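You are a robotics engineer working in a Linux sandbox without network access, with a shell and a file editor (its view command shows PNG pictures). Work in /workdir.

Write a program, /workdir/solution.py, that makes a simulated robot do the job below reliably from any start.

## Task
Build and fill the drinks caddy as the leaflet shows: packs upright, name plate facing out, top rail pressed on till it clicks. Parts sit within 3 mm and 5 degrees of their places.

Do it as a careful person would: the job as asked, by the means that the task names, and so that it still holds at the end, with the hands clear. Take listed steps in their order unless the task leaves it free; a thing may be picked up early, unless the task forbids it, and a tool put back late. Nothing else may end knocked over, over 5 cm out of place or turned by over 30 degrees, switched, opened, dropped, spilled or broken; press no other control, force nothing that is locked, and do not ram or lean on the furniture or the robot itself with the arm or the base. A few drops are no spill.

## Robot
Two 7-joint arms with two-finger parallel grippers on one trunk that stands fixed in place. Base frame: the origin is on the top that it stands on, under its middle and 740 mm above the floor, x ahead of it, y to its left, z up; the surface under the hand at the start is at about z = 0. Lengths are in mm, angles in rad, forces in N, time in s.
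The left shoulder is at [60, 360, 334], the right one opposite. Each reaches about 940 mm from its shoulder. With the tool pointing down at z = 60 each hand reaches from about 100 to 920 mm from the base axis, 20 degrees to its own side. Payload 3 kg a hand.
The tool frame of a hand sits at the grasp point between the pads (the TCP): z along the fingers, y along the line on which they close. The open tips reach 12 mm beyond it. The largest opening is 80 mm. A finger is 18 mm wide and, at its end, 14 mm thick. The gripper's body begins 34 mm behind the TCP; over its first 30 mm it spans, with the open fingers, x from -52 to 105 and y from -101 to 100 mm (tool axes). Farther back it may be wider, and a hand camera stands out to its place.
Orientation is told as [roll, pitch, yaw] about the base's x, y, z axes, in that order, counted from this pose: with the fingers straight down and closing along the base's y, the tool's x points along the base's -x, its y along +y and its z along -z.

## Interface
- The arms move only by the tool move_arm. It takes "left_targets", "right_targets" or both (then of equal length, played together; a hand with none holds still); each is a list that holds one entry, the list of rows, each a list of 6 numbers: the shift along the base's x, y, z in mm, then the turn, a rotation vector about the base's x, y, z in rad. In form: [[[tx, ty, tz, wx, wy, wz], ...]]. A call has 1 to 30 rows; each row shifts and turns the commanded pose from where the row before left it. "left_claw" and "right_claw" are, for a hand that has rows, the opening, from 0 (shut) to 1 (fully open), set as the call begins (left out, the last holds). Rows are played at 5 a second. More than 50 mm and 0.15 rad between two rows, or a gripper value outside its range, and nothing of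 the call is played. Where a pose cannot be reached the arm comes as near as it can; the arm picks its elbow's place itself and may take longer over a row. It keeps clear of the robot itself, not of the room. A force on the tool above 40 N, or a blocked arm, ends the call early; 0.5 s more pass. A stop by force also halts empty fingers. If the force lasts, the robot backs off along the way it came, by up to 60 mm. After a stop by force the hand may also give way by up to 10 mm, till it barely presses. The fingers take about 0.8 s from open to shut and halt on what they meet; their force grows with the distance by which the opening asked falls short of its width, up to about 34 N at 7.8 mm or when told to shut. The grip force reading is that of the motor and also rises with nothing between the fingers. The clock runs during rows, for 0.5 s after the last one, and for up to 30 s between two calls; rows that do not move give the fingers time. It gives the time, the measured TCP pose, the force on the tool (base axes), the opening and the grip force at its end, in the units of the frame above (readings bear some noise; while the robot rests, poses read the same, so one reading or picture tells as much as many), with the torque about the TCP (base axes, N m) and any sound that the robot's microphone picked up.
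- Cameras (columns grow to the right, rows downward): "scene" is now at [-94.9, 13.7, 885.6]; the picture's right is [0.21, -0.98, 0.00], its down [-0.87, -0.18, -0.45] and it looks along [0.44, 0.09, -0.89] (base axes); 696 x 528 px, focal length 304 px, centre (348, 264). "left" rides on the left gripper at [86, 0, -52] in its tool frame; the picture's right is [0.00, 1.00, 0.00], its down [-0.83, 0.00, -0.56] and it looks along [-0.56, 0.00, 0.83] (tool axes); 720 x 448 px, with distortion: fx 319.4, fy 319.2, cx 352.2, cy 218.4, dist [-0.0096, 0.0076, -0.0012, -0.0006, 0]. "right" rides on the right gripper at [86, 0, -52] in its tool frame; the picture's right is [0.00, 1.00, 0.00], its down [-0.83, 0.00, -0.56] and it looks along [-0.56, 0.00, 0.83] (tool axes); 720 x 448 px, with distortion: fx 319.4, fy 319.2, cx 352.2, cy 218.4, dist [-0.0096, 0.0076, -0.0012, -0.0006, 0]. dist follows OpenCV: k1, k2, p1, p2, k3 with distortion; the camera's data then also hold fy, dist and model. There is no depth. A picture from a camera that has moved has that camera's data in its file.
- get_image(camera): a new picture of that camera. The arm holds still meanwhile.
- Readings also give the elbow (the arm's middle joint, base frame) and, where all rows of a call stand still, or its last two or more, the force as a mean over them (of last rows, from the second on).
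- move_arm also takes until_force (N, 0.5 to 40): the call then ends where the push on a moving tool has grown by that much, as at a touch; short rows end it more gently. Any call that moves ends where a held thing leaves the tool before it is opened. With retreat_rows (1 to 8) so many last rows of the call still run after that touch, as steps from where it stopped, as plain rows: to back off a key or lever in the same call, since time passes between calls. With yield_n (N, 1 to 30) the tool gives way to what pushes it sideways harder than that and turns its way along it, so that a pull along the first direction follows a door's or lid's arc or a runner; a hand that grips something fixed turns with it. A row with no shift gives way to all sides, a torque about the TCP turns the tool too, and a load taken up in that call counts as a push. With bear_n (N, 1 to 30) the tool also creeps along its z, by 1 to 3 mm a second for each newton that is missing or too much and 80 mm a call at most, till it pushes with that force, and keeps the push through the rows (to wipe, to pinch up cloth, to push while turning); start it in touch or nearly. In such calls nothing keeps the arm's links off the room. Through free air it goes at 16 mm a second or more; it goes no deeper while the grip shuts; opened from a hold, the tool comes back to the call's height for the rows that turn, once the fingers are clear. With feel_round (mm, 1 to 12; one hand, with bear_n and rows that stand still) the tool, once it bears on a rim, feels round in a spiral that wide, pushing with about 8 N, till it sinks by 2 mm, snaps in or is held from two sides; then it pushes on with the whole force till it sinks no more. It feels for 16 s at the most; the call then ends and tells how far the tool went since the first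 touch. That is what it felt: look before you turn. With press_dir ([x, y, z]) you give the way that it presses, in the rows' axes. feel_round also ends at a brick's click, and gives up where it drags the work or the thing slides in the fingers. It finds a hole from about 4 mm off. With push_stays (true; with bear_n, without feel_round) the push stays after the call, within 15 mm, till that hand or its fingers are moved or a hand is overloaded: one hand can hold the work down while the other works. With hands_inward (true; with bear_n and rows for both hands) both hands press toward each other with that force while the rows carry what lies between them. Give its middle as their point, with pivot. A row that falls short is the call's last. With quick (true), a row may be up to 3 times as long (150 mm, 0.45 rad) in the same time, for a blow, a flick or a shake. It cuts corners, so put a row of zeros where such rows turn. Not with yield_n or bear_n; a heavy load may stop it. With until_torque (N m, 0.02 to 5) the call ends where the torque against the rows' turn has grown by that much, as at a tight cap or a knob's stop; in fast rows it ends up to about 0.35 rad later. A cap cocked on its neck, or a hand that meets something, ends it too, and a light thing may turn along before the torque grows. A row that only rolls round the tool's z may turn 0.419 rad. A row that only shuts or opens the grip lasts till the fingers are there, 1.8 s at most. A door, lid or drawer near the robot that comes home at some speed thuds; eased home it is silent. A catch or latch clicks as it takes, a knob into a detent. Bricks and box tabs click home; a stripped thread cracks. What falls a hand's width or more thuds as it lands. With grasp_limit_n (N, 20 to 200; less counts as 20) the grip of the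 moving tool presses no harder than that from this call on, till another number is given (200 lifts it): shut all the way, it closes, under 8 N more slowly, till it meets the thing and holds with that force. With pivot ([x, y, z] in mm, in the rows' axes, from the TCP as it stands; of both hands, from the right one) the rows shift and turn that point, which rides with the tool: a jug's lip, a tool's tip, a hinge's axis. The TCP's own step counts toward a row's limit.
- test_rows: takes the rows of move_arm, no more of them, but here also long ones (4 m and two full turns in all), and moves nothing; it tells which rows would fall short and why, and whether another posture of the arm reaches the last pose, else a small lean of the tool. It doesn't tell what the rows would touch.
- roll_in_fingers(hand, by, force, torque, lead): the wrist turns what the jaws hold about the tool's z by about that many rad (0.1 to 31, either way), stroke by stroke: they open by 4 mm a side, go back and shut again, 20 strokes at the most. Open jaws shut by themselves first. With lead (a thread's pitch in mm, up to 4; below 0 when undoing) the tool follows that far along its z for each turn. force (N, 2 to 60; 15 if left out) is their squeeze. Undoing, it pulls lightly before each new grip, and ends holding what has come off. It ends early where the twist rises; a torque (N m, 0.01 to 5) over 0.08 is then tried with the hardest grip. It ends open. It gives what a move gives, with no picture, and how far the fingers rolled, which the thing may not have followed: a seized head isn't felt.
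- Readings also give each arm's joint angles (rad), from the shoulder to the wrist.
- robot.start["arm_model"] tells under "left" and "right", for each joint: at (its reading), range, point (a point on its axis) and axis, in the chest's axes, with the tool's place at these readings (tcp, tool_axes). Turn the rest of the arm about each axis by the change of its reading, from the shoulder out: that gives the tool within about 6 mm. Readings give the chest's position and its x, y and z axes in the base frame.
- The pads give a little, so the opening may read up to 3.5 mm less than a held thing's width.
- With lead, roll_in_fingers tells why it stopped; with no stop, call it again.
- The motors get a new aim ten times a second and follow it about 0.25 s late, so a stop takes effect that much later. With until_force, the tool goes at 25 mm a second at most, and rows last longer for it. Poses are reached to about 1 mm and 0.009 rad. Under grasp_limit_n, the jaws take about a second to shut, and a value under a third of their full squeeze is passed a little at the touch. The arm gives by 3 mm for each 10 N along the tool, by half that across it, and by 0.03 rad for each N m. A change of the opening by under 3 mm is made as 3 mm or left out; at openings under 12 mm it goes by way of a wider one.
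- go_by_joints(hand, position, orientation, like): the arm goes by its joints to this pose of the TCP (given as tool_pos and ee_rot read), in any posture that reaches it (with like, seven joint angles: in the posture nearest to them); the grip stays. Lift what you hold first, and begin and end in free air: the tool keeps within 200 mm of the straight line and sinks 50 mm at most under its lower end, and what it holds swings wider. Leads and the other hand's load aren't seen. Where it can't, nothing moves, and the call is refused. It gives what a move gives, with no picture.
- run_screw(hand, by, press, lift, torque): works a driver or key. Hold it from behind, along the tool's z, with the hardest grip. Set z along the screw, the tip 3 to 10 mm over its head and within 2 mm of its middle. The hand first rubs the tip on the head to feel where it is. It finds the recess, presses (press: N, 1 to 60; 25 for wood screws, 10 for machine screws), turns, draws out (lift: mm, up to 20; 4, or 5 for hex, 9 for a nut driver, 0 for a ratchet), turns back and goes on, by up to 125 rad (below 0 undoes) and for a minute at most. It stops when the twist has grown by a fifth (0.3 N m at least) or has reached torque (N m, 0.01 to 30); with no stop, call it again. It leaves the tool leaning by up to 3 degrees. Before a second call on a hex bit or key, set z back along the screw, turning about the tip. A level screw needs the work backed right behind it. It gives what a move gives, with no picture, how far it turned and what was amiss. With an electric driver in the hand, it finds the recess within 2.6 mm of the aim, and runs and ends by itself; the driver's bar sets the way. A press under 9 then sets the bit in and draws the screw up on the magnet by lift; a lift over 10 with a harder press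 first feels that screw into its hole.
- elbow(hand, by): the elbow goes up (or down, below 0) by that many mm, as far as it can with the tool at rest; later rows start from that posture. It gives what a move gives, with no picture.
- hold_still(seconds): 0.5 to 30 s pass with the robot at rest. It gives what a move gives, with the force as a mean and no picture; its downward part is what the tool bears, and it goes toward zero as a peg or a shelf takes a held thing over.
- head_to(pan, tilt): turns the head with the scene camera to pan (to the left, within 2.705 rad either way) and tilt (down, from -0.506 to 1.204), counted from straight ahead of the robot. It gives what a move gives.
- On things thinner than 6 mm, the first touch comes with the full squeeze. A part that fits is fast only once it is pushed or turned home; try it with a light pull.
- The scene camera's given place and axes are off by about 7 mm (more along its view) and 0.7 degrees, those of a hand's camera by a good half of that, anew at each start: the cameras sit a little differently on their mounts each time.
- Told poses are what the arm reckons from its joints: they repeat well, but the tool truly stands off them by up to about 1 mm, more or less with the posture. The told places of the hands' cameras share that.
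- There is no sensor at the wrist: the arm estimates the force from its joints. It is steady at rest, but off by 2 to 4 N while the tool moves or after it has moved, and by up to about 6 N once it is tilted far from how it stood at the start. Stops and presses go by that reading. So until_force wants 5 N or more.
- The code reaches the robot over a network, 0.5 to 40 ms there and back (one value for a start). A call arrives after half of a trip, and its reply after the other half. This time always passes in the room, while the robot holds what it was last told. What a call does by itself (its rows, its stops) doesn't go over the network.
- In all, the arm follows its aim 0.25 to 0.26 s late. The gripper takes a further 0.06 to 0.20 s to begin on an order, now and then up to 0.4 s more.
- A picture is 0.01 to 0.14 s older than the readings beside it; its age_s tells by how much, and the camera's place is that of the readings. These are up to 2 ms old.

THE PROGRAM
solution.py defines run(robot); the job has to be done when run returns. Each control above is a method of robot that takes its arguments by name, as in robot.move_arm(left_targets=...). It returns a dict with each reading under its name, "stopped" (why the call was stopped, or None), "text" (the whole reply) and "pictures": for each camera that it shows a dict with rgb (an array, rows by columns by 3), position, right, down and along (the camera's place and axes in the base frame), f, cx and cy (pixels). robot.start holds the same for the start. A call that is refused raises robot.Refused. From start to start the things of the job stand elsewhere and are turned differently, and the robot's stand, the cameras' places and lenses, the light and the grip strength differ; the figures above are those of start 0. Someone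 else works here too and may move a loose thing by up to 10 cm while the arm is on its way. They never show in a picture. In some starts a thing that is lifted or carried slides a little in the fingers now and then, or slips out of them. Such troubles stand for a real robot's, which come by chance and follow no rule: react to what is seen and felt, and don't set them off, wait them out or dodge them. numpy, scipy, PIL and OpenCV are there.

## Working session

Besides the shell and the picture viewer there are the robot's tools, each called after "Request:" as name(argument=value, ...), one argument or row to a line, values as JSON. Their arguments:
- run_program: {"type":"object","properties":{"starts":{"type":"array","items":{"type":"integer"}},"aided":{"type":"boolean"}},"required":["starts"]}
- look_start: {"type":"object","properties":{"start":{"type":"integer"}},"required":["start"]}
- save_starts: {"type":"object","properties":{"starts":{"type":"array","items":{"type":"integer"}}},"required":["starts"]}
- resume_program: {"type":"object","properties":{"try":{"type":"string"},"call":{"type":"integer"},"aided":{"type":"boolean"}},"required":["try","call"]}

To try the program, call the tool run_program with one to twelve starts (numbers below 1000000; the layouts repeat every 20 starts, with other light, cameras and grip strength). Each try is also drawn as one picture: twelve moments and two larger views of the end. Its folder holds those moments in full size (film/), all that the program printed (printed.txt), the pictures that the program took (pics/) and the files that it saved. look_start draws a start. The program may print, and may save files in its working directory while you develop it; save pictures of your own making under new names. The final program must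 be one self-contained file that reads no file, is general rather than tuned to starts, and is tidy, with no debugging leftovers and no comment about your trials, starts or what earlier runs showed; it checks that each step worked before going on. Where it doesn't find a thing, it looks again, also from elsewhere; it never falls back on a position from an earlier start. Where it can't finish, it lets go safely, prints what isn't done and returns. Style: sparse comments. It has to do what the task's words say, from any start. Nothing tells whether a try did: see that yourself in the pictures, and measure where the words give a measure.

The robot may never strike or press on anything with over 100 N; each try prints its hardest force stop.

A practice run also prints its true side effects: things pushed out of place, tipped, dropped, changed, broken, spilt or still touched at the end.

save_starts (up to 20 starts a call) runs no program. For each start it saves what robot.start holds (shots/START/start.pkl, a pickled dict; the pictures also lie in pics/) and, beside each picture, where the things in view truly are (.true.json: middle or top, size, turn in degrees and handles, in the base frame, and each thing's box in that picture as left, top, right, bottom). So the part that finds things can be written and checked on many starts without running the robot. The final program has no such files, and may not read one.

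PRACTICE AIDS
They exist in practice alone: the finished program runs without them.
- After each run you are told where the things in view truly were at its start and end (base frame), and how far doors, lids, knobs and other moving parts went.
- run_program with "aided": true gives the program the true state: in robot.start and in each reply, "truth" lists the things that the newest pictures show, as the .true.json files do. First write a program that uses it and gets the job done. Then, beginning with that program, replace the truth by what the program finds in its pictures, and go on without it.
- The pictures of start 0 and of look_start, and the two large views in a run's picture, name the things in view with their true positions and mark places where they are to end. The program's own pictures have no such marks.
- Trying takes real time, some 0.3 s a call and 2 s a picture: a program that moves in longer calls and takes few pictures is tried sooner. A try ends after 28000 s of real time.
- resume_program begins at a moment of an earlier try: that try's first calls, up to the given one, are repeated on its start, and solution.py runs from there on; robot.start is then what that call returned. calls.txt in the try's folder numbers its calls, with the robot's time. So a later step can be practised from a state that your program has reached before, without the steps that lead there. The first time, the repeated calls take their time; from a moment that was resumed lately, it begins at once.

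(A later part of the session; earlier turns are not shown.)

```bash
cd /workdir && cat src/g_scene.py src/h_handling.py
```

```text
# ---------------------------------------------------------------- knowing where things are

# For each hand: where its camera looks (point, distance, yaw, tilt), and what it seeks in which part of the table.
LOOKS = {"left": (((400, 520, 0), 370, 0, 0.6), ((340, 480, 30), 290, 1.0, 0.45), ((380, 200, 0), 400, -0.6, 0.6),
                  ((300, 140, 0), 370, -1.0, 0.45)),
         "right": (((450, -400, 0), 400, 0, 0.6), ((420, -330, 20), 320, 1.6, 0.1), ((380, -170, 20), 320, 3.0, 0.1),
                   ((450, -120, 0), 400, 0, 0.6), ((400, -130, 20), 300, 0, 0.1), ((400, -100, 20), 320, -1.2, 0.1),
                   ((330, 60, 0), 400, 0.6, 0.6))}
KIT = {"left": (("long side", SIDE, 2), ("middle wall", MIDDLE, 1), ("top rail", RAIL, 1)),
       "right": (("divider", DIVIDER, 5), ("pack", PACK, 8), ("name plate", PLATE, 1))}
ZONES = {"left": ((150, 520), (250, 660)), "right": ((180, 620), (-520, 150)), "base": ((150, 420), (-30, 330))}
SEEN = 0.5


class Scene(Cell):
    def __init__(self, robot):
        super().__init__(robot)
        self.base, self.leaflet = Thing("base", BASE, None), Thing("leaflet", LEAFLET, None)
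        self.overviews = {}

    def screens(self, *apart):
        held = {arm.held: (Shape(arm.held.shape.boxes + GROW * 2), arm.T @ inv(arm.grasp))
                for arm in self.arms.values() if arm.held}
        return [held.get(thing, (thing.shape, thing.T)) for thing in self.things if thing not in apart and not thing.lost]

    def looks_of(self, thing):
        """The shape to know a thing by: the base counts with what has been built on it."""
        parts = [(part.shape, part.home) for part in self.things if part.home is not None and part.shape is not PACK]
        return built_shape(parts) if thing is self.base else thing.shape

    def loose(self, shape=None):
        return [thing for thing in self.things if thing.home is None and thing not in (self.base, self.leaflet)
                and shape in (None, thing.shape)]

    def move_base(self, T):
        self.base.T = T
        for thing in self.things:
            if thing.home is not None:
                thing.T = T @ thing.home

    def look_round(self, arm, at, count, distance=240):
        poses = [arm.viewpoint(at, distance, yaw, tilt) for yaw in np.arange(12) * PI / 6 for tilt in (0.7, 0.35, 0)]
        return [self.view(arm, T) for T in self.varied(arm, poses, count)]

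    def glance(self, arm, thing):
        """A picture of a thing from aside, at the least turn of the hand."""
        yaw = np.arctan2(-arm.T[1, 0], -arm.T[0, 0])
        for turn in (0.7, 1.4, 2.2, 0):
            poses = [arm.viewpoint(thing.middle, 230, yaw + way * turn, tilt) for way in (-1, 1) for tilt in (0, 0.35)]
            for T in self.usable(arm, poses, 20, 2)[:1]:
                return [self.view(arm, T)]
        return [arm.look()]

    def survey(self):
        for arm in self.arms.values():
            known = list(self.things)
            for swing in (0, 0.35, -0.35):
                self.things = list(known)
                try:
                    self.take_stock(arm, swing)
                    break
                except Trouble as trouble:
                    print("Looking again:", trouble)
            else:
                raise Trouble("not all parts were found")
        self.outlines = self.trays()

    def take_stock(self, arm, swing):
        poses = [arm.viewpoint(at, distance, yaw + swing, tilt) for at, distance, yaw, tilt in LOOKS[arm.side]]
        views = [self.view(arm, T) for T in poses if self.usable(arm, [T], 10, 10)]
        self.find_base(arm, views)
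        self.overviews[arm.side] = views
        if len(self.overviews) == 2:
            self.find_leaflet(sum(self.overviews.values(), []))
        for name, shape, count in KIT[arm.side]:
            if shape is PACK:
                self.things += self.find_packs(views, ZONES[arm.side], list(TINTS))
                continue
            found = search(views, shape, ZONES[arm.side], count + 1, (TRAY_TOP,), RESTS[:1], self.screens())
            if len(found) < count or found[count - 1][0] < 0.6:
                raise Trouble("a %s is missing" % name)
            self.things += [Thing(name, shape, T) for _, T in found[:count]]

    def find_base(self, arm, views):
        """Finds the base, and from it how this hand's camera sits."""
        def merit(T):
            return sum(sorted(support([view], BASE, snap([view], BASE, T, (16, 16, 12, 0, 0, 0.04))) for view in views)[-2:])

        base = self.base
        base.T = max(candidates(views, BASE, 0, ZONES["base"], 6, step=2.5) + [base.T] * (base in self.things), key=merit)
        close = self.look_round(arm, base.middle, 5)
        calibrate(arm, views + close, base)
        base.T = max((base.T, base.T @ ABOUT_FACE), key=lambda T: support(close, SLOT, T))
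        if len(close) < 3 or support(close, BASE, base.T) < 0.6:
            raise Trouble("the base is not clear to see")
        arm.recentre(pad_offset(views + close, arm.width))
        arm.doubt = 0
        if base not in self.things:
            self.things.append(base)

    def find_leaflet(self, views):
        found = [fit(views, LEAFLET, snap(views, LEAFLET, leaning(LEAFLET_X, y), (14, 25, 3, 0, 0, 0.05)),
                     (8, 8, 2, 0.005, 0.01, 0.03)) for y in range(10, 330, 40)]
        self.leaflet.T = max(found, key=lambda T: support(views, LEAFLET, T))
        if support(views, LEAFLET, self.leaflet.T) < SEEN:
            raise Trouble("the leaflet is not clear to see")
        self.things.append(self.leaflet)

    def find_packs(self, views, region, flavours, floors=(0, TRAY_TOP)):
        screens = self.screens()
        found = search(views, PACK, region, len(flavours) + 4, floors, RESTS, screens)
        found = [(score, T) for score, T in found if score > SEEN]
        others = [screens + [(PACK, U) for score, U in found if U is not T and score > 0.6] for _, T in found]
        tints = [tint_of(views, T, hiding) for (_, T), hiding in zip(found, others)]
        cost = np.array([[(norm(tint - TINTS[flavour]) / 0.3) ** 2 + (0.8 - score) * 4
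                          for tint, (score, _) in zip(tints, found)] for flavour in flavours])
        rows, columns = linear_sum_assignment(cost)
        if len(rows) < len(flavours) or cost[rows, columns].max() > 1.3:
            raise Trouble("a pack is missing")
        packs = []
        for flavour, k in zip(flavours, columns):
            T = found[k][1] if found[k][1][2, 2] > -0.7 else found[k][1] @ HEAD_DOWN
            wrong_way = uprightness(views, T, others[k]) < (-0.5 if T[2, 2] > 0.7 else 0)
            packs.append(Thing(flavour, PACK, T @ HEAD_DOWN if wrong_way else T))
        return packs

    def spot(self, views, thing, reach=5.0):
        """Corrects the pose of a resting thing from new pictures; tells whether they show it there."""
        shape, screens, prior = self.looks_of(thing), self.screens(thing), levelled(thing.shape, thing.T)
        turn = 1.6 / np.max(shape.hi - shape.lo)
        T = snap(views, shape, prior, (reach, reach, 1.2, 0, 0, reach * turn), screens)
        T = fit(views, shape, T, (reach / 2, reach / 2, 1, 0.003, 0.003, reach * turn), screens, prior=prior)
        if support(views, shape, T, screens, 1) < SEEN:
            return False
        if thing is self.base:
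            self.move_base(flat(*T[:3, 3], yaw_of(T)))
        else:
            thing.T = T
        return True

    def find_lost(self):
        for thing in self.things:
            if thing.lost:
                self.find_again(thing)

    def find_again(self, thing):
        """Seeks a thing that is no longer where it was, near there first."""
        thing.lost, at = True, thing.middle * (1, 1, 0)
        busy = [arm for arm in self.arms.values() if arm.held]
        arm = busy[0] if busy else self.arms["left" if at[1] > 220 else "right"]
        for distance, reach in ((300, 150), (400, 300)):
            views = self.look_round(arm, at, 4, distance)
            region = [around(at[0], reach), around(at[1], reach)]
            try:
                self.seek(views, thing, region)
                thing.lost = False
                return
            except Trouble as trouble:
                print("Looking again:", trouble)
        raise Trouble("the %s is not to be found" % thing.name)

    def seek(self, views, thing, region):
        if thing.shape is PACK:
            thing.T = self.find_packs(views, region, [thing.name], (0, TRAY_TOP, BASE_TOP))[0].T
            return
        if thing is self.base:
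            scored = []
            for T in candidates(views, BASE, 0, region, 4, step=2):
                for turned in (T, T @ ABOUT_FACE):
                    self.move_base(turned)
                    if self.spot(views, thing, 8):
                        scored.append((sum(support(views, shape, thing.T, self.screens()) for shape in (BASE, SLOT)), thing.T))
            if not scored:
                raise Trouble("the base is missing")
            self.move_base(max(scored, key=lambda item: item[0])[1])
            return
        found = search(views, thing.shape, region, 3, (0, TRAY_TOP, BASE_TOP), RESTS[:2], self.screens())
        if not found or found[0][0] < 0.6:
            raise Trouble("the %s is missing" % thing.name)
        thing.T = found[0][1]

    def face_plate(self, plate):
        """Turns the name plate's axes so that its printed face is the one toward -y."""
        arm, marks = self.arms["left" if plate.middle[1] > 220 else "right"], {}
        for side in sorted((-1, 1), key=lambda side: side * plate.T[0, 1]):
            out = side * plate.T[:3, 1]
            yaw = np.arctan2(-out[1], -out[0])
            poses = [arm.viewpoint(plate.middle, distance, yaw + swing, tilt)
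                     for distance in (220, 270) for swing in (0, -0.4, 0.4) for tilt in (0, 0.12)]
            for T in self.usable(arm, poses, 15)[:2]:
                views = [self.view(arm, T)]
                if not self.spot(views, plate):
                    plate.lost = True
                    raise Trouble("it is no longer there")
                mark = lettering(views, plate.T, side, self.screens(plate))
                if mark is not None:
                    marks[side] = mark
                    break
            if marks.get(side, 0) > 0.03:
                break
        if not marks:
            raise Trouble("neither of its faces can be seen")
        side = max(marks, key=marks.get)
        if (side if len(marks) == 2 or marks[side] > 0.018 else -side) > 0:
            plate.T = plate.T @ ABOUT_FACE

    def trays(self):
        """The two trays, placed by the parts that stand in their racks."""
        trays = []
        for racked, ahead in ((self.loose(MIDDLE), -35), (self.loose(DIVIDER) + self.loose(PLATE), 60)):
            yaw = np.median([yaw_of(thing.T) % PI for thing in racked]) - PI / 2
            local = np.median([thing.T[:3, 3] @ rot(EZ * yaw) for thing in racked], 0)
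            trays.append(Thing("tray", TRAY, flat(0, 0, 0, yaw) @ flat(local[0] + ahead, local[1], 0)))
        return trays

    def bare_spots(self, shared):
        """Points of the table with nothing round them, which one hand reaches easily, or both if shared."""
        spots = np.array([(x, y, 0) for x in range(380, 670, 47) for y in range(-600, -90, 50)], float)
        costs = np.array([arm.postures([pose(spot + 78 * EZ, DOWN) for spot in spots])[1] for arm in self.arms.values()])
        easy = (costs.max(0) if shared else costs.min(0)) < 1.5
        needed = np.array([box((-40, 40), (-40, 40), (3, 110)), box((-45, 45), (-100, 100), (110, 260))])
        room = separations(solids(needed, [pose(spot) for spot in spots]), self.obstacles(floor=False), 20).reshape(-1, 2).min(1)
        return sorted(spots[easy & (room > 10)], key=lambda spot: -spot[1])[:8]


# ---------------------------------------------------------------- choosing grips

# Where along a standing part the pads may go, how far below its top, and where along a lying one.
GRIPS = {PLATE: ((0, -16, 16, -32, 32), (7, 3), (0, -25, 25)), SIDE: ((0, -28, 28, -84, 84), (8, 5), (-28, 28, -84, 84)),
         MIDDLE: ((0, -28, 28, -56, 56), (10,), (-28, 28)), DIVIDER: ((-ROW_Y, ROW_Y), (4.5,), (-ROW_Y, ROW_Y)),
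         RAIL: ((0, -25, 25), (7.5,), (0, -40, 40)), PACK: ((0,), (10, 5), (0, -16, 16, -32, 32))}
BODY_HEIGHTS = {MIDDLE: (0, WALL_TOP - GROOVE_FLOOR), RAIL: RAIL.boxes[0, :, 2]}
TILTS = (0, -0.2, 0.2, -0.38, 0.38, -0.6, 0.6, -0.8, 0.8)
OPEN_BY, LET_GO_BY, TIP = 12.0, 3.0, 12.6
# How far above its place a part is when the pictures for aiming are taken.
AIMING_HEIGHTS = {PLATE: (110, 17), SIDE: (130, 17), MIDDLE: (130, 17), DIVIDER: (70,), PACK: (92,), RAIL: (55,)}

Grip = namedtuple("Grip", "cost arm grasp width spare goal", defaults=[OPEN_BY, None])


def upward(T):
    """The axis of a resting thing that points most nearly up, in its own axes."""
    k = np.abs(T[2, :3]).argmax()
    return np.eye(3)[k] * np.sign(T[2, k])


def grips_from(arm, shape, up):
    """The ways to take a part from its side `up`."""
    lo, hi = shape.lo.copy(), shape.hi.copy()
    lo[2], hi[2] = BODY_HEIGHTS.get(shape, (lo[2], hi[2]))
    size, top = hi - lo, (lo + hi) / 2 + up * (hi - lo) / 2
    offsets, depths, lying = GRIPS[shape]
    if not up[2]:
        deepest = size @ np.abs(up) - TIP
        offsets, depths = lying, [depth for depth in (11, 6, 2) if depth < deepest] or [deepest]
    found = []
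    for across in np.eye(3)[(up == 0) & (size < 60)]:
        along = np.cross(across, up)
        for x, depth, yaw, tilt in itertools.product(offsets, depths, (0, PI), TILTS):
            if abs(x) + 8 < size @ np.abs(along) / 2:
                grasp = pose(top, np.c_[along, across, up]) @ pose((x, 0, -depth), pointing(yaw, tilt))
                cost = abs(x) / 25 + 0.1 * (depths[0] - depth) + abs(across[0] * up[2]) + across[2] * abs(up[0]) * 3
                found.append(Grip(cost, arm, grasp, size @ across))
    return found


def effort(arm, poses, lift):
    """How awkward it is to hold each tool pose, and to rise from it."""
    costs = [arm.postures(poses + np.outer((0, 0, up, 0), (0, 0, 0, 1)))[1] for up in np.linspace(0, lift, 2 + (lift > 70))]
    return np.max(costs, 0) + 2 * np.arccos(-poses[:, 2, 2].clip(-1, 1)) ** 2


def cheapest(grips, limit=30):
    return sorted((grip for grip in grips if grip.cost < limit), key=lambda grip: grip.cost)


def beside(grip, others):
    """Those of the other grips for which the hand that has this grip leaves room."""
    if not others:
        return []
    poses = np.array([[other.grasp, other.grasp @ pose(-EZ * HOVER)] for other in others])
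    theirs = np.vstack([hand(pair, other.width + OPEN_BY) for pair, other in zip(poses, others)])
    own = hand([grip.grasp, grip.grasp @ pose(-EZ * HOVER)], grip.width + OPEN_BY)
    room = separations(theirs, own, 25).reshape(len(others), -1).min(1)
    return [other._replace(cost=other.cost + (25 - free) / 10) for other, free in zip(others, room) if free > 8]


class Planner(Scene):
    def movable(self, thing, fixed):
        """The loose things that can be got out of a thing's way: packs, and parts of its own kind."""
        return [other for other in self.loose() if other.shape in (PACK, thing.shape) and not other.lost
                and other is not thing and other not in fixed]

    def picks(self, thing, arm, fixed=()):
        """The grips with which an arm reaches a resting thing."""
        def room(grip):
            return separation(hand(shifted(thing.T @ grip.grasp, 2 * EZ), grip.width + grip.spare), obstacles, 8)

        obstacles = self.obstacles([thing, *self.movable(thing, fixed)])
        grips = [grip if room(grip) > 2 else grip._replace(spare=5, cost=grip.cost + 3)
                 for grip in grips_from(arm, thing.shape, upward(thing.T))]
        poses, free = thing.T @ np.array([grip.grasp for grip in grips]), np.array([room(grip) for grip in grips])
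        cost = effort(arm, poses, 60) + (8 - free) / 5 + 100 * (free < 1) + (arm.side in self.parked)
        for missed in thing.missed:
            cost += [2 * (norm(gap(missed.grasp, grip.grasp)[:3]) < 8) + 2 * (missed.arm is arm)
                     + 4 * (missed.arm is arm and np.allclose(missed.grasp, grip.grasp)) for grip in grips]
        return cheapest([grip._replace(cost=grip.cost + more) for grip, more in zip(grips, cost)], 50)

    def deliveries(self, thing, grips, goals):
        """One arm's grips, each with every goal that it reaches."""
        pairs = [grip._replace(goal=goal) for grip in grips for goal in goals if (goal @ grip.grasp)[2, 2] < -0.3][:3000]
        if not pairs:
            return []
        cost = effort(pairs[0].arm, np.array([grip.goal @ grip.grasp for grip in pairs]), AIMING_HEIGHTS[thing.shape][0])
        return cheapest([grip._replace(cost=grip.cost + more) for grip, more in zip(pairs, cost)], 60)

    def least_blocked(self, thing, grips, taking, fixed=()):
        """The grips that have only movable things in their way, and the fewest of those; each with these things."""
        loose = self.movable(thing, fixed)
        bodies, obstacles = [solids(other.boxes, other.T) for other in loose], self.obstacles([thing, *loose])
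        found = []
        for grip, early in itertools.product(grips[:500], (0, 8, 16) if thing.shape is DIVIDER else (0,)):
            swept = []
            if taking:
                swept.append(hand([shifted(thing.T @ grip.grasp, EZ * z) for z in (2, HOVER, 100)], grip.width + grip.spare))
            if grip.goal is not None:
                swept.append(hand([shifted(grip.goal @ grip.grasp, EZ * z) for z in (early, HOVER, 100)], grip.width + LET_GO_BY))
            if separation(np.vstack(swept), obstacles, 4) < 0.5:
                continue
            if grip.goal is not None:
                swept.append(solids(thing.shape.boxes, shifted(grip.goal, EZ * 20)))
            blocking = [other for other, body in zip(loose, bodies) if separation(np.vstack(swept), body, 4) < 3.5]
            found.append((grip._replace(cost=grip.cost + 0.4 * early), blocking))
            if sum(not blocking for _, blocking in found) == 30:
                break
        fewest = min((len(blocking) for _, blocking in found), default=0)
        return sorted((item for item in found if len(item[1]) == fewest), key=lambda item: item[0].cost)

    def last_grips(self, thing, arm, goals, fixed=()):
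        """The grips that an arm could be given in the air to take the thing to one of the goals."""
        grips = self.deliveries(thing, grips_from(arm, thing.shape, EZ), goals)
        grips = {grip.grasp.tobytes(): grip for grip in grips[::-1]}.values()
        return self.least_blocked(thing, cheapest(grips), False, fixed)

    def choose(self, thing, goals, fixed=()):
        """The grip to take a thing with, and the packs that have to make way; without a goal if it has to change hands."""
        picks = {arm: self.picks(thing, arm, fixed) for arm in self.arms.values()}
        direct = cheapest([grip for grips in picks.values() for grip in self.deliveries(thing, grips, goals)], 60)
        options = self.least_blocked(thing, direct, True, fixed)[:1]
        if not options or options[0][1] or options[0][0].cost > 6:
            for arm, grips in picks.items():
                last = self.last_grips(thing, self.other(arm), goals, fixed)
                for grip, blocking in self.least_blocked(thing, grips, True, fixed) if last else ():
                    onward = cheapest(beside(grip, [other for other, _ in last]))
                    if onward:
                        options.append((grip._replace(cost=grip.cost + onward[0].cost + 4), blocking + last[0][1]))
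        if not options and thing.shape is not PACK:
            able = [arm for arm in picks if self.last_grips(thing, arm, goals, fixed)]
            options = [(grip._replace(cost=grip.cost + (15 if arm in able else 22)), blocking) for arm, grips in picks.items()
                       if able for grip, blocking in self.least_blocked(thing, grips, True, fixed)]
        return min(options, key=lambda option: option[0].cost + 6 * len(option[1]), default=(None, None))


# ---------------------------------------------------------------- taking, passing and setting down

class Handler(Planner):
    def fetch(self, thing, goals, waiting=()):
        """Takes the thing so that it can go to one of goals(), after setting aside the packs in the way; gives the arm."""
        for _ in range(12):
            self.find_lost()
            grip, blocking = self.choose(thing, goals(), [*waiting, *(part for part in self.loose() if part.shape is not PACK)])
            if grip is None:
                return None
            if blocking:
                self.set_aside(blocking[0], (*waiting, thing))
            elif self.take(thing, grip):
                return grip.arm
        raise Trouble("it could not be taken")

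    def take(self, thing, grip):
        arm, before = grip.arm, thing.T
        thing.missed.append(grip)
        self.travel(arm, shifted(thing.T @ grip.grasp, EZ * HOVER), grip.width + grip.spare)
        thing.lost = not self.spot([arm.look()], thing)
        if thing.lost or norm(gap(before, thing.T)[:2]) > 4:
            thing.missed.pop()
            return False
        if not self.close_on(thing, grip, EZ):
            return False
        thing.missed = []
        if arm.follow(line(arm.aim, shifted(arm.aim, EZ * 12), 4) + [shifted(arm.aim, EZ * HOVER)]):
            raise Trouble("it is stuck")
        return True

    def close_on(self, thing, grip, away):
        """Comes in from the direction `away` and grips; tells whether that worked."""
        arm, target = grip.arm, thing.T @ grip.grasp
        for start, end in ((22, 12), (12, 0)):
            lag = gap(arm.T, arm.aim) * (end == 0)
            way = [nudged(shifted(target, away * d), lag) for d in (start, end)]
            if arm.follow(way[:end > 0] + line(*way, 4), until_force=10):
                arm.shift(away * 0.8)
                break
        if norm(gap(arm.T, target)[:3]) < 3.5:
            arm.rows([STILL], 0)
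            if max(grip.width - 4.5, 0.5) < arm.width < grip.width + 2:
                miss = gap(np.eye(4), inv(target) @ arm.T) * (1, 0, 1, 0, 1, 0)
                arm.held, arm.grasp = thing, grip.grasp @ nudged(np.eye(4), miss)
                arm.span, arm.opening = arm.width, grip.width
                return True
            arm.rows([STILL], grip.width + grip.spare)
        self.withdraw(arm, away)
        return False

    def withdraw(self, arm, away=EZ):
        arm.shift(away * HOVER, 20, rest=2)

    def let_go(self, arm, by, away=EZ):
        thing, arm.held = arm.held, None
        thing.T = arm.T @ inv(arm.grasp)
        arm.rows([STILL], arm.opening + by)
        self.withdraw(arm, away)

    def feel_grasp(self, arm, view):
        """Measures in a picture how the load sits between the fingers; tells how well that is borne out."""
        shape, axes = arm.held.shape, view.tool[:3, :3]
        start = view.tool @ inv(arm.grasp)
        T = fit([view], shape, snap([view], shape, start, (1.8, 2, 0.6, 0, 0, 0), axes=axes),
                (1.5, 1.5, 0.7, 0.003, 0.008, 0.01), prior=start, axes=axes)
        arm.grasp = inv(T) @ view.tool
        return support([view], shape, T, swell=2)

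    def inspect(self, arm):
        """Shows the load to the other hand's camera from the side, to find how it has slid."""
        other, shape = self.other(arm), arm.held.shape
        cameras = [pose((0, 0, 25), rot(EX * side * (PI / 2 + lean)) @ rot(EY * swing) @ rot(EZ * roll * PI / 2)) @ pose(-EZ * 250)
                   for side in (-1, 1) for lean in (0, 0.3) for swing in (-0.35, 0, 0.35) for roll in range(4)]
        relative = np.array(cameras) @ inv(other.mount)
        here, k = self.meeting(arm, relative, np.zeros(len(relative)))
        self.travel(arm, here)
        view = self.view(other, here @ relative[k])
        screens, axes = [(Shape(np.vstack([HAND, finger_boxes(arm.width)])), arm.T)], arm.T[:3, :3]
        random = np.random.default_rng(0)
        slides = random.normal(size=(60000, 6)) * (9, 1, 10, 0, 0.8, 0) * random.random((60000, 1)) ** 0.5
        poses = hunt([view], shape, arm.T @ twisted(np.eye(4), slides) @ inv(arm.grasp), (3, 0.5, 3, 0, 0.05, 0), 8, axes)
        poses = [fit([view], shape, T, (3, 1.5, 3, 0.006, 0.05, 0.006), screens, axes=axes) for T in poses]
        T = max(poses, key=lambda T: support([view], shape, T, screens, 1))
        if support([view], shape, T, screens, 1) < SEEN:
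            raise Trouble("it is not clear to see between the fingers")
        change = gap(inv(arm.grasp), inv(arm.T) @ T) * (1, 0, 1, 0, 1, 0)
        arm.grasp = inv(nudged(inv(arm.grasp), change))
        self.feel_grasp(arm, arm.look())
        self.park(other)

    def hand_over(self, giver, goals):
        """Passes the load to the other hand: to a grip that suits the goals, or to one from which it can come back."""
        thing, taker = giver.held, self.other(giver)
        own = Grip(0, giver, giver.grasp, giver.opening)
        grips = beside(own, [grip for grip, blocking in self.last_grips(thing, taker, goals) if not blocking])
        if not grips:
            back = [grip for grip, blocking in self.last_grips(thing, giver, goals) if not blocking]
            sides = [grip for up in (EZ, -EZ, EX, -EX) for grip in grips_from(taker, thing.shape, up)]
            grips = list(itertools.islice((grip for grip in cheapest(beside(own, sides)) if not back or beside(grip, back)), 40))
        if not grips:
            raise Trouble("there is no room for the other hand")
        here, k = self.meeting(giver, [inv(giver.grasp) @ grip.grasp for grip in grips], [grip.cost for grip in grips])
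        self.travel(giver, here)
        if self.feel_grasp(giver, giver.look()) < SEEN:
            return self.inspect(giver)
        thing.T = giver.T @ inv(giver.grasp)
        self.travel(taker, thing.T @ grips[k].grasp @ pose(-EZ * HOVER), grips[k].width + OPEN_BY)
        views, screens = [taker.look()], [(Shape(np.vstack([HAND, finger_boxes(giver.width)])), giver.T)]
        found = snap(views, thing.shape, thing.T, (4, 4, 3, 0, 0, 0), screens, taker.T[:3, :3])
        thing.T = fit(views, thing.shape, found, (2.5, 2.5, 1.5, 0.012, 0.012, 0.012), screens, prior=thing.T, axes=taker.T[:3, :3])
        if support(views, thing.shape, thing.T, screens, 2) < SEEN or not self.close_on(thing, grips[k], -taker.T[:3, 2]):
            return self.inspect(giver)
        self.let_go(giver, OPEN_BY, -giver.T[:3, 2])
        self.park(giver)

    def ready(self, thing, goals, height=0):
        """The grip and goal with which the held thing can come down to this height, after changing hands if need be."""
        for _ in range(6):
            arm = next(arm for arm in self.arms.values() if arm.held is thing)
            grips = self.deliveries(thing, [Grip(0, arm, arm.grasp, arm.opening)], [shifted(goal, EZ * height) for goal in goals])
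            for grip, _ in self.least_blocked(thing, grips, False)[:1]:
                return grip._replace(goal=shifted(grip.goal, -EZ * height))
            self.hand_over(arm, goals)
        raise Trouble("it cannot be held as it has to be")

    def spots_for(self, up, shared=False):
        """Poses for a pack on the bare table, with its side `up` on top."""
        R = Rotation.align_vectors([EZ], [up])[0].as_matrix()
        rest = pose(-R @ (0, 0, 41) + EZ * (np.abs(up) @ (PACK.hi - PACK.lo) / 2), R)
        return [flat(*spot, yaw) @ rest for spot in self.bare_spots(shared) for yaw in np.arange(8) * PI / 4]

    def set_aside(self, pack, waiting=()):
        """Stands a pack on a bare spot, or else lays it there as it lies."""
        for goals in (lambda: self.spots_for(EZ, True), lambda: self.spots_for(EZ), lambda: self.spots_for(upward(pack.T))):
            if self.fetch(pack, goals, waiting):
                return self.set_down(self.ready(pack, goals()))
        raise Trouble("the %s pack cannot be gripped" % pack.name)

    def set_down(self, grip):
        arm, thing, goal = grip.arm, grip.arm.held, grip.goal
        self.travel(arm, shifted(goal, EZ * 25) @ arm.grasp)
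        if self.feel_grasp(arm, arm.look()) < SEEN:
            self.inspect(arm)
            return self.set_down(self.ready(thing, self.spots_for(upward(goal))))
        above, below = (shifted(goal, EZ * z) @ arm.grasp for z in (5, -4))
        arm.follow(line(arm.aim, above, 5, 0.05) + line(above, below, 1.5), until_force=7)
        self.let_go(arm, 20)
        thing.T = pose(thing.T[:3, 3] * (1, 1, 0) + goal[2, 3] * EZ, goal[:3, :3])
        thing.lost = not self.spot([arm.look()], thing, 7)
```

```bash
cd /workdir && cat src/i_job.py; cat dev/dbg.py dev/md.sh dev/mk.sh dev/dr.sh dev/r.sh
```

```text
# ---------------------------------------------------------------- the job

# The heights at which a part that goes straight down changes between creeping and moving freely.
STRAIGHT_IN = {DIVIDER: (50, 43, 26, 19, 4, -3), PACK: (51, 43, 4, -3), RAIL: (40, 33, 18, 10)}
# Where else to try, along the camera's line of sight, in which a picture tells least.
SIDE_STEPS = {DIVIDER: (0, 1.5, -1.5), PACK: (0, 2.5, -2.5), RAIL: (0, 1.6, -1.6)}
# The height under which a part has passed all that it can catch on.
LOOSE_AT = {PLATE: 4.5, SIDE: 4.5, MIDDLE: 4.5, DIVIDER: 19.5, PACK: 20, RAIL: 3}
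GROOVE_DEPTH = BASE_TOP - GROOVE_FLOOR


def either_way(x, y, z, yaw=0.0):
    return [flat(x, y, z, yaw), flat(x, y, z, yaw + PI)]


class Job(Handler):
    def steps(self):
        """The leaflet's steps, each a list of jobs in free order: a name, a shape and the poses on the base that will do."""
        def row(flavours, y):
            return [(name, PACK, either_way(x, y, BASE_TOP)) for name, x in zip(flavours, CELL_X)]

        return [[("name plate", PLATE, [flat(0, PLATE_Y, GROOVE_FLOOR)])],
                [("long side", SIDE, either_way(0, y, GROOVE_FLOOR)) for y in (-SIDE_Y, SIDE_Y)],
                [("middle wall", MIDDLE, either_way(0, 0, GROOVE_FLOOR))],
                [("divider", DIVIDER, either_way(x, 0, BASE_TOP, PI / 2)) for x in NOTCH_X],
                row(BACK_ROW, ROW_Y), row(FRONT_ROW, -ROW_Y),
                [("top rail", RAIL, either_way(0, 0, WALL_TOP))]]

    def goals(self, homes):
        return [self.base.T @ home for home in homes]

    def easiest(self, tasks):
        """Shares out the parts among the tasks; gives the task with the least in its way, and its part."""
        def distance(task):
            return min(norm((self.goals(task[2])[0][:3, 3] - arm.shoulder)[:2]) for arm in self.arms.values())

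        tasks = sorted(tasks, key=distance)
        # Close to a shoulder the hand has to lean over the next cells, so they stay empty till then.
        if tasks[0][1] is PACK and distance(tasks[0]) < 250:
            del tasks[1:]
        things = self.loose(tasks[0][1])
        cost, blocked = np.full((2, len(tasks), len(things)), 99.0)
        for (i, (name, _, homes)), (j, thing) in itertools.product(enumerate(tasks), enumerate(things)):
            if thing.name == name:
                grip, blocking = self.choose(thing, self.goals(homes))
                if grip:
                    cost[i, j], blocked[i, j] = grip.cost, sum(1 if other.shape is PACK else 9 for other in blocking)
        i, j = min(zip(*linear_sum_assignment(cost ** 2 + 30 * (blocked % 9))), key=lambda pair: blocked[pair])
        return tasks[i], things[j]

    def work(self):
        self.todo = self.steps()
        self.survey()
        while self.todo:
            task, thing = self.easiest(self.todo[0])
            self.install(thing, task[2])
            self.todo[0] = [other for other in self.todo[0] if other is not task]
            self.todo = [step for step in self.todo if step]

    def holder(self, thing):
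        return next((arm for arm in self.arms.values() if arm.held is thing), None)

    def install(self, thing, homes):
        doubtful = False
        for _ in range(8):
            try:
                for arm in self.arms.values():
                    if arm.held not in (None, thing):
                        self.set_down(self.ready(arm.held, self.spots_for(EZ)))
                if not self.holder(thing):
                    self.get(thing, homes)
                elif doubtful:
                    self.inspect(self.holder(thing))
                grip = self.ready(thing, self.goals(homes), LOOSE_AT[thing.shape])
                home = min(homes, key=lambda home: norm(gap(self.base.T @ home, grip.goal)[3:]))
                return self.insert(grip.arm, home, doubtful)
            except Trouble as trouble:
                print("%s: %s" % (thing.name, trouble))
                doubtful = bool(self.holder(thing))
        raise Trouble("the %s would not go in" % thing.name)

    def get(self, thing, homes):
        if thing.shape is PLATE:
            self.find_lost()
            self.face_plate(thing)
        if thing.shape is PACK and self.choose(thing, self.goals(homes))[0] is None:
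            self.set_aside(thing)
        if not self.fetch(thing, lambda: self.goals(homes)):
            raise Trouble("no grip suits it")

    def aim(self, arm, home, inspected):
        """Hovers over the place and measures base and load in the same picture."""
        heights = AIMING_HEIGHTS[arm.held.shape]
        for height in heights:
            target = shifted(self.base.T @ home, EZ * height) @ arm.grasp
            if height == heights[0]:
                self.travel(arm, target)
            elif arm.follow(line(arm.aim, target, 5, 0.03), rest=2, until_force=10):
                self.withdraw(arm)
                raise Trouble("something is in its way")
            view = arm.look()
            clear = self.feel_grasp(arm, view)
            if height != heights[0]:
                self.spot([view], self.base, 1.2)
            elif clear < (0.4 if inspected else 0.6):
                raise Trouble("it may have slid in the fingers")
            elif not self.spot([view], self.base):
                self.find_again(self.base)
                raise Trouble("the base has been moved")

    def align(self, arm, target, point, tolerance):
        """Brings a point of the load to where the target would put it. The joints stick, so each try comes from one side."""
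        run_up = np.r_[2.5 * np.cross(EZ, arm.outward(target)) + 7 * EZ, 0, 0, 0.02]
        step = gap(arm.aim, target)
        for _ in range(5):
            arm.rows([step + run_up, STILL, -run_up * (1, 1, 0.4, 1, 1, 1), -run_up * (0, 0, 0.6, 0, 0, 0), STILL])
            turn = gap(arm.T, target)[5]
            error = apply(target, point) - apply(arm.T, point)
            if norm(error[:2]) < tolerance and abs(turn) < tolerance / 70:
                break
            step = np.r_[error - np.cross(EZ * turn, arm.T[:3, :3] @ point), 0, 0, turn]

    def creep(self, arm, poses, force):
        """Goes on from where the tool is as the poses go on from the first, slowly where they lie close."""
        way = poses[:1] + [T for a, b in zip(poses, poses[1:]) for T in line(a, b, 5 if norm(gap(a, b)[:3]) > 14 else 1.8, 0.02)]
        return arm.rows([gap(a, b) for a, b in zip(way, way[1:])], until_force=force)

    def approach(self, arm, target, point, tolerance):
        above = shifted(target, EZ * 7)
        if arm.aim[2, 3] > above[2, 3] and arm.follow(line(arm.aim, above, 5, 0.03), until_force=10):
            self.withdraw(arm)
            raise Trouble("something is in its way")
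        self.align(arm, target, apply(inv(arm.grasp), point), tolerance)

    def height(self, arm, goal, point=(0, 0, 0)):
        return apply(inv(goal) @ arm.T @ inv(arm.grasp), point)[2]

    def tip_in(self, arm, goal):
        """Sets one end of a wall into its groove, pushes it to the groove's end and lowers the rest."""
        length = 2 * arm.held.shape.hi[0]
        lead = np.sign(arm.grasp[0, 3] + 30 * arm.grasp[0, 0])
        corner = EX * lead * length / 2

        def tipped(ahead, aside, z, rise):
            return goal @ pose(corner + (lead * ahead, aside, z), rot(EY * lead * rise / length)) @ pose(-corner) @ arm.grasp

        for aside in (0, 0.8, -0.8, 1.6, -1.6):
            self.approach(arm, tipped(-3, aside, GROOVE_DEPTH + 4, 11), corner, 0.35)
            self.creep(arm, [tipped(-3, aside, z, 11) for z in (GROOVE_DEPTH + 4, 4, -4)], 7)
            if self.height(arm, goal, corner) < GROOVE_DEPTH / 2:
                break
        else:
            return
        self.creep(arm, [tipped(ahead, 0, z, rise) for ahead, z, rise in
                         ((-3, 0, 11), (-2, 2.5, 11), (1.5, 2.5, 9), (2.2, 2.5, 6), (2.9, 2.5, 3), (3.2, 2, 0), (3.2, -4, 0))], 14)

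    def lowest(self, arm, goal):
        """How far down the load can come before the hand meets something."""
        obstacles = self.obstacles()
        return next(z for z in np.r_[-3:60:0.5]
                    if z > 59 or separation(hand(shifted(goal, EZ * max(z, 0)) @ arm.grasp, arm.opening), obstacles, 1) > 0.3)

    def rock(self, arm, across):
        """Bears lightly on the notches and moves to and fro, which lines up the walls."""
        strokes = ((0, 1.5), (1.7, 0.2), (-3.4, 0.2), (4.2, 0.3), (-5, 0.3), (2.5, 0.5))
        rows = [np.r_[(across * aside - EZ * down) / 2, 0, 0, 0] for aside, down in strokes for _ in range(2)]
        arm.rows(rows + [STILL], until_force=22)

    def slide_in(self, arm, goal):
        """Lowers the load straight into its place; where it lands on a rim, tries a little to the sides."""
        shape = arm.held.shape
        heights = np.maximum(STRAIGHT_IN[shape], self.lowest(arm, goal))
        depthwise = (goal @ arm.grasp)[:3, 0] * (1, 1, 0)
        depthwise /= norm(depthwise)

        def descend(aside, heights):
            stopped = self.creep(arm, [shifted(goal, EZ * z + aside) @ arm.grasp for z in heights], 12)
            return not stopped or self.height(arm, goal) < max(heights[-1], 0) + 2.5

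        for aside in np.outer(SIDE_STEPS[shape], depthwise):
            start = shifted(goal, EZ * heights[0] + aside) @ arm.grasp
            self.approach(arm, start, np.zeros(3), 0.6 if shape is PACK else 0.4)
            if descend(aside, heights):
                return
            if shape is DIVIDER and self.height(arm, goal) < NOTCH_DEPTH + 2:
                self.rock(arm, goal[:3, 1])
                high = self.height(arm, goal)
                if descend(aside, [high, *heights[heights < high], heights[-1]]):
                    return
            high = self.height(arm, goal)
            if high < LOOSE_AT[shape] + 1:
                return
            arm.shift(EZ * (heights[0] - high), 8, rest=1)

    def insert(self, arm, home, inspected):
        thing, shape = arm.held, arm.held.shape
        self.aim(arm, home, inspected)
        goal = self.base.T @ home
        if shape in STRAIGHT_IN:
            self.slide_in(arm, goal)
        else:
            self.tip_in(arm, goal)
        if shape is RAIL:
            self.press(arm, goal)
        high = self.height(arm, goal)
        if high > LOOSE_AT[shape] + 1:
            arm.shift(EZ * (min(AIMING_HEIGHTS[shape][0], 70) - high), 10)
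            raise Trouble("it stopped %.0f mm above its place" % high)
        self.let_go(arm, LET_GO_BY if shape is PACK else 6)
        self.check(arm, thing, home)

    def press(self, arm, goal):
        """Pushes the rail home; it has to be heard to click."""
        clicks = arm.clicks
        for force in (33, 38):
            if self.height(arm, goal) < PEG_HEIGHT - 1:
                arm.shift(-EZ * (self.height(arm, goal) + 12), 1.2, until_force=force)
            if arm.clicks > clicks:
                return
        arm.shift(EZ * 40, 10)
        raise Trouble("it did not click")

    def tamp(self, arm, thing, high):
        """Pushes a part that stands high in its place down with the shut fingers."""
        top = thing.middle * (1, 1, 0) + EZ * (thing.T[2, 3] + thing.shape.hi[2] + TIP)
        poses = [pose(top + 12 * EZ, pointing(yaw_of(thing.T) + k * PI / 4, tilt)) for k in range(8) for tilt in (0, -0.3, 0.3)]
        obstacles, sunk = self.obstacles([thing]), -EZ * (12 + high)
        for T, cost in sorted(zip(poses, effort(arm, np.array(poses), 0)), key=lambda pair: pair[1]):
            if cost < 10 and separation(hand([T, shifted(T, sunk)], 0), obstacles, 1) > -1:
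                self.travel(arm, T, 0)
                arm.shift(sunk - 4 * EZ, 2, until_force=12)
                return self.withdraw(arm)

    def sits(self, views, thing, home):
        """Tells whether the pictures show the thing in its place; if not, notes where they show it."""
        shape, screens, goal = thing.shape, self.screens(thing), self.base.T @ home
        seated = fit(views, shape, goal, (1.5, 1.5, 1, 0.02, 0.01, 0.02), screens, (3, 2, 1.3, 1))
        other = fit(views, shape, snap(views, shape, shifted(goal, 6 * EZ), (3, 3, 12, 0, 0, 0), screens), ANYHOW, screens)
        score, doubt = (support(views, shape, T, screens, 2) for T in (seated, other))
        error = gap(goal, other)
        near = norm(error[:2]) < 3.5 and abs(error[2]) < 2.2 and norm(error[3:]) < 0.07
        if score > max(SEEN - 0.1, doubt - 0.15) or (near and doubt > SEEN - 0.1):
            thing.T = goal
            return True
        thing.T, thing.lost = other, doubt < SEEN
        return False

    def check(self, arm, thing, home):
        """Looks whether a part sits in its place, a second time from aside before believing that it does not."""
        thing.T = self.base.T @ home
        for attempt in range(3):
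            views = [arm.look()] if thing.shape is PACK and not attempt else self.glance(arm, thing)
            self.spot(views, self.base, 3)
            thing.lost = False
            if self.sits(views, thing, home):
                thing.home = home
                return
            error = gap(self.base.T @ home, thing.T)
            if attempt == 1 and not thing.lost and norm(error[:2]) < 4 and 2 < error[2] < LOOSE_AT[thing.shape] + 2:
                self.tamp(arm, thing, error[2])
                thing.T = self.base.T @ home
        raise Trouble("it does not sit in its place")

    def finish(self):
        for arm in self.arms.values():
            try:
                if arm.side not in self.parked:
                    self.park(arm)
            except Trouble as trouble:
                print(trouble)


def run(robot):
    job = Job(robot)
    try:
        job.work()
    except Trouble as trouble:
        print("Not finished:", trouble)
    job.finish()


# ======== debugging wrapper
import json, time, pickle, base64, zlib, traceback, io
np.set_printoptions(precision=2, suppress=True, linewidth=200)
class D:
    calls = 0; t = 0; pics = 0; truth = {}; t0 = time.time(); n = 0; depth = 0; stop_after = None; state = None; overlays = True; troubles = 0; max_troubles = 10
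_log = open('log.txt', 'w')
def log(*a):
    print('[%d %.0fs r%.0f]' % (D.calls, D.t, time.time() - D.t0), *a, file=_log, flush=True)
def P(T): return np.r_[T[:3, 3], np.degrees(Rotation.from_matrix(T[:3, :3]).as_euler('xyz'))].round(1) if T is not None else None
def G(A, B):
    g = gap(A, B); return np.r_[g[:3], np.degrees(g[3:])].round(2)
_print = print
def print(*a, **k):
    if 'file' not in k:
        log('PRINT', *a); D.troubles += 1
        if D.troubles > D.max_troubles: D.max_troubles = 1e9; raise RuntimeError('too many troubles')
    _print(*a, **k)
class Spy:
    def __init__(s, r): s._r = r; s.start = r.start; s.Refused = r.Refused
    def __getattr__(s, name):
        f = getattr(s._r, name)
        def g(*a, **k):
            rep = f(*a, **k); D.calls += 1; D.t = rep.get('time_s', D.t)
            if name == 'get_image':
                D.pics += 1; tr = rep.get('truth')
                if tr: D.truth = tr if isinstance(tr, list) else tr['things']
            else:
                h = 'left' if 'left_targets' in k or k.get('hand') == 'left' else 'right'
                rows = k.get(h + '_targets', [[]])[0]
                extra = [l for l in rep['text'].split('\n') if not l.startswith(('left_', 'right_', 'time_s', 'chest', 'head pan', 'truth', 'stopped in', 'left joints', 'right joints'))]
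                log('   ', name, h[0], len(rows), {a: (round(b, 2) if isinstance(b, float) else b) for a, b in k.items() if 'targets' not in a}, 'p', rep[h + '_tool_pos'], 'F', rep[h + '_force'], 'w', rep[h + '_width'], 'gf', rep[h + '_finger_force'], 'STOP %s' % rep['stopped'].replace('the force on the tool changed by as much as was asked', 'touch').split('; the commanded')[0][8:] if rep['stopped'] else '', ' | '.join(extra)[:300])
            return rep
        return g
def _draw(v, items, screens=()):
    sc = 1.5; im = (255 * (v.rgb / 255) ** 0.8).astype(np.uint8); im = cv2.resize(im, None, fx=sc, fy=sc, interpolation=cv2.INTER_CUBIC)
    for shape, T in items:
        E = Edges(v, shape, T, 4, screens)
        if not E.count: continue
        off, r = E.match(1.5); ed = shape.outline(apply(inv(T), v.camera[:3, 3]))
        for k, o, rr in zip(E.index, off, r):
            uv = (v.project(apply(T, ed[k, :6].reshape(2, 3))) + .5) * sc - .5
            col = (0, 255, 0) if abs(o) < 0.7 and rr > .3 else (255, 255, 0) if abs(o) < 1.5 and rr > .3 else (255, 0, 0)
            m = uv.mean(0); uv = m + (uv - m) * 0.5
            cv2.line(im, tuple((uv[0] * 16).astype(int)), tuple((uv[1] * 16).astype(int)), col, 1, cv2.LINE_AA, 4)
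    return np.ascontiguousarray(im[::-1, ::-1])
def overlay(tag, v, items, screens=()):
    if D.overlays: cv2.imwrite('o%03d_%s.jpg' % (getattr(v, 'pic', 0), tag.replace(' ', '')), _draw(v, items, screens)[..., ::-1], [1, 85])
def nearest(thing, T=None):
    T = thing.T if T is None else T
    if not D.truth: return ''
    c = apply(T, (thing.shape.lo + thing.shape.hi) / 2); t = min(D.truth, key=lambda t: norm(c - t['centre']))
    return 'truth %s %s d=%s yaw %s tilt %s' % (t['name'], t['centre'], (c - t['centre']).round(1), t.get('yaw'), t.get('tilt'))
SHAPES = {k: v for k, v in list(globals().items()) if isinstance(v, Shape)}
class Pk(pickle.Pickler):
    def persistent_id(s, o):
        if isinstance(o, Spy): return 'robot'
        if isinstance(o, Shape):
            for k, v in SHAPES.items():
                if v is o: return k
        if isinstance(o, View): return 'view'
    def reducer_override(s, o):
        if isinstance(o, type) and globals().get(o.__name__) is o and o.__name__ in ('Job', 'Arm', 'Thing', 'Shape', 'Grip'): return eval, (o.__name__,)
        return NotImplemented
class Unpk(pickle.Unpickler):
    def persistent_load(s, k): return s.robot if k == 'robot' else None if k == 'view' else SHAPES[k]
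    def find_class(s, m, n): return (lambda name: globals()[name]) if n == 'eval' else super().find_class(m, n)
def dump(o, name):
    b = io.BytesIO(); Pk(b).dump(o); open(name, 'wb').write(b.getvalue())
def wrapm(cls, name):
    def deco(f):
        if hasattr(cls, name):
            orig = getattr(cls, name); setattr(cls, name, lambda s, *a, **k: f(orig, s, *a, **k))
    return deco
@wrapm(Arm, 'rows')
def _(o, s, *a, **k):
    r = o(s, *a, **k); log('      lag', G(s.aim, s.T), 'q', s.q); return r
_views = {}
@wrapm(Arm, 'look')
def _(o, s):
    v = o(s); v.pic = D.pics; D.last = v
    _views[v.pic] = dict(side=s.side, mount=s.mount, mount_error=s.mount_error, width=s.width, doubt=s.doubt, held=s.held and s.held.name, grasp=s.grasp, call=D.calls, truth=D.truth,
        things=[(t.name, [k for k, x in SHAPES.items() if x is t.shape][0], t.T, t.home, t.lost) for t in D.job.things])
    return v
@wrapm(Job, 'spot')
def _(o, s, views, thing, *a, **k):
    before = thing.T; r = o(s, views, thing, *a, **k)
    log('spot', thing.name, 'pic', views[0].pic, r, 'sup %.2f' % support(views, s.looks_of(thing), thing.T, s.screens(thing)), P(thing.T), 'moved', G(before, thing.T), nearest(thing))
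    overlay('spot_' + thing.name, views[0], [(s.looks_of(thing), thing.T)], s.screens(thing))
    return r
@wrapm(Job, 'feel_grasp')
def _(o, s, arm, view, *a, **k):
    before = arm.grasp; r = o(s, arm, view, *a, **k); T = view.tool @ inv(arm.grasp)
    log('grasp', arm.held.name, 'pic', view.pic, 'sup %.2f' % r, 'change in tool', G(inv(before), inv(arm.grasp)), 'at', P(T), nearest(arm.held, T))
    overlay('grasp_' + arm.held.name, view, [(arm.held.shape, T)])
    return r
@wrapm(Job, 'take')
def _(o, s, thing, grip, *a, **k):
    log('TAKE', thing.name, grip.arm.side, P(thing.T), 'grasp', P(grip.grasp), 'w', grip.width, 'cost %.1f' % grip.cost, 'goal', P(grip.goal)); r = o(s, thing, grip, *a, **k); log('taken', r); return r
@wrapm(Job, 'let_go')
def _(o, s, arm, *a, **k):
    if arm.held: log('let go', arm.held.name, 'on base', P(inv(s.base.T) @ arm.T @ inv(arm.grasp)))
    return o(s, arm, *a, **k)
@wrapm(Job, 'align')
def _(o, s, arm, target, *a, **k):
    log('align from', G(arm.T, target)); r = o(s, arm, target, *a, **k); log('align to', G(arm.T, target)); return r
@wrapm(Job, 'creep')
def _(o, s, arm, *a, **k):
    r = o(s, arm, *a, **k); log('crept to', P(inv(s.base.T) @ arm.T @ inv(arm.grasp))); return r
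@wrapm(Job, 'check')
def _(o, s, arm, thing, home):
    try: o(s, arm, thing, home)
    finally: log('CHECKED', thing.name, thing.home is not None, nearest(thing))
@wrapm(Job, 'hand_over')
def _(o, s, giver, *a, **k):
    log('HANDOVER from', giver.side, giver.held.name, P(giver.grasp)); return o(s, giver, *a, **k)
@wrapm(Job, 'close_on')
def _(o, s, thing, grip, away):
    log('close on', thing.name, grip.arm.side, P(thing.T), 'grasp', P(grip.grasp), nearest(thing))
    if away is not EZ: overlay('pass_' + thing.name, D.last, [(thing.shape, thing.T)])
    r = o(s, thing, grip, away); log('closed', r, P(grip.arm.grasp)); return r
@wrapm(Job, 'inspect')
def _(o, s, arm):
    log('INSPECT', arm.held.name, P(arm.grasp)); r = o(s, arm); log('inspected', P(arm.grasp)); return r
@wrapm(Job, 'unfold')
def _(o, s, arm): log('UNFOLD', arm.q); o(s, arm); log('unfolded', arm.q)
@wrapm(Job, 'tamp')
def _(o, s, arm, thing, high): log('TAMP', thing.name, high); o(s, arm, thing, high)
@wrapm(Job, 'sits')
def _(o, s, views, thing, home):
    r = o(s, views, thing, home); log('sits', thing.name, r, 'pic', views[0].pic, 'lost', thing.lost, G(s.base.T @ home, thing.T)); overlay('sits_' + thing.name, views[0], [(thing.shape, thing.T)], s.screens(thing)); return r
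@wrapm(Job, 'rock')
def _(o, s, arm, *a):
    r = o(s, arm, *a); log('ROCKED to', P(inv(s.base.T) @ arm.T @ inv(arm.grasp))); return r
@wrapm(Job, 'set_down')
def _(o, s, grip):
    log('SET DOWN', grip.arm.held.name, P(grip.goal)); return o(s, grip)
@wrapm(Job, 'find_again')
def _(o, s, thing):
    log('FIND AGAIN', thing.name, P(thing.T)); o(s, thing); log('found again', P(thing.T), nearest(thing)); overlay('again_' + thing.name, D.last, [(thing.shape, thing.T)], s.screens(thing))
@wrapm(Job, 'go')
def _(o, s, arm, target, *a, **k):
    try: return o(s, arm, target, *a, **k)
    except Trouble: log('go failed', arm.side, P(target), 'at', P(arm.T), 'q', arm.q, 'planned', arm.postures([target])[0][0]); raise
@wrapm(Job, 'survey')
def _(o, s):
    o(s)
    for t in s.things: log('found', t.name, P(t.T))
    for a in s.arms.values(): log('mount', a.side, G(np.eye(4), a.mount_error))
@wrapm(Job, 'easiest')
def _(o, s, *a):
    D.n += 1; dump(s, 'state_%04d.pkl' % D.calls); dump(_views, 'views.pkl')
    if D.stop_after is not None and D.n > D.stop_after: raise Trouble('debug stop')
    r = o(s, *a); log('=== INSTALL', r[1].name); return r
@wrapm(Job, '__init__')
def _(o, s, robot):
    D.job = s
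    if D.state:
        u = Unpk(io.BytesIO(zlib.decompress(base64.b64decode(D.state)))); u.robot = robot; old = u.load(); s.__dict__.update(old.__dict__)
        s.survey = lambda: None; todo = s.todo; s.steps = lambda: todo
        type(s).survey = lambda s: None; type(s).steps = lambda s: todo; del s.survey, s.steps
    else: o(s, robot)
_run = run
def run(robot):
    try: _run(Spy(robot))
    except Exception:
        log(traceback.format_exc()); _print(traceback.format_exc()[-600:])
    dump(_views, 'views.pkl'); log('END')
#!/bin/bash
# md.sh [stop_after|None] [state.pkl] [extra.py]
cd /workdir
echo "D.stop_after = ${1:-None}" > /tmp/opt.py
if [ -n "$2" ] && [ "$2" != "-" ]; then python3 -c "
import base64,zlib,sys
print('D.state = %r' % base64.b64encode(zlib.compress(open('$2','rb').read())).decode())" >> /tmp/opt.py; fi
dev/mk.sh dev/dbg.py /tmp/opt.py $3
#!/bin/bash
cd /workdir; cat src/[a-y]_*.py "$@" > solution.py; python3 -m py_compile solution.py
#!/bin/bash
cd /workdir; export OMP_NUM_THREADS=1
echo "$@" | tr ' ' '\n' | xargs -P2 -I{} bash -c 'N="({},)" timeout 250 dev/r.sh dev/fake.py dev/dry0.py dev/dry.py > /tmp/dry_{}.txt 2>&1; cat /tmp/dry_{}.txt'
#!/bin/bash
cd /workdir; cat src/[a-y]_*.py dev/dv.py "$@" > /tmp/_r$$.py; python3 /tmp/_r$$.py; rm /tmp/_r$$.py
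```

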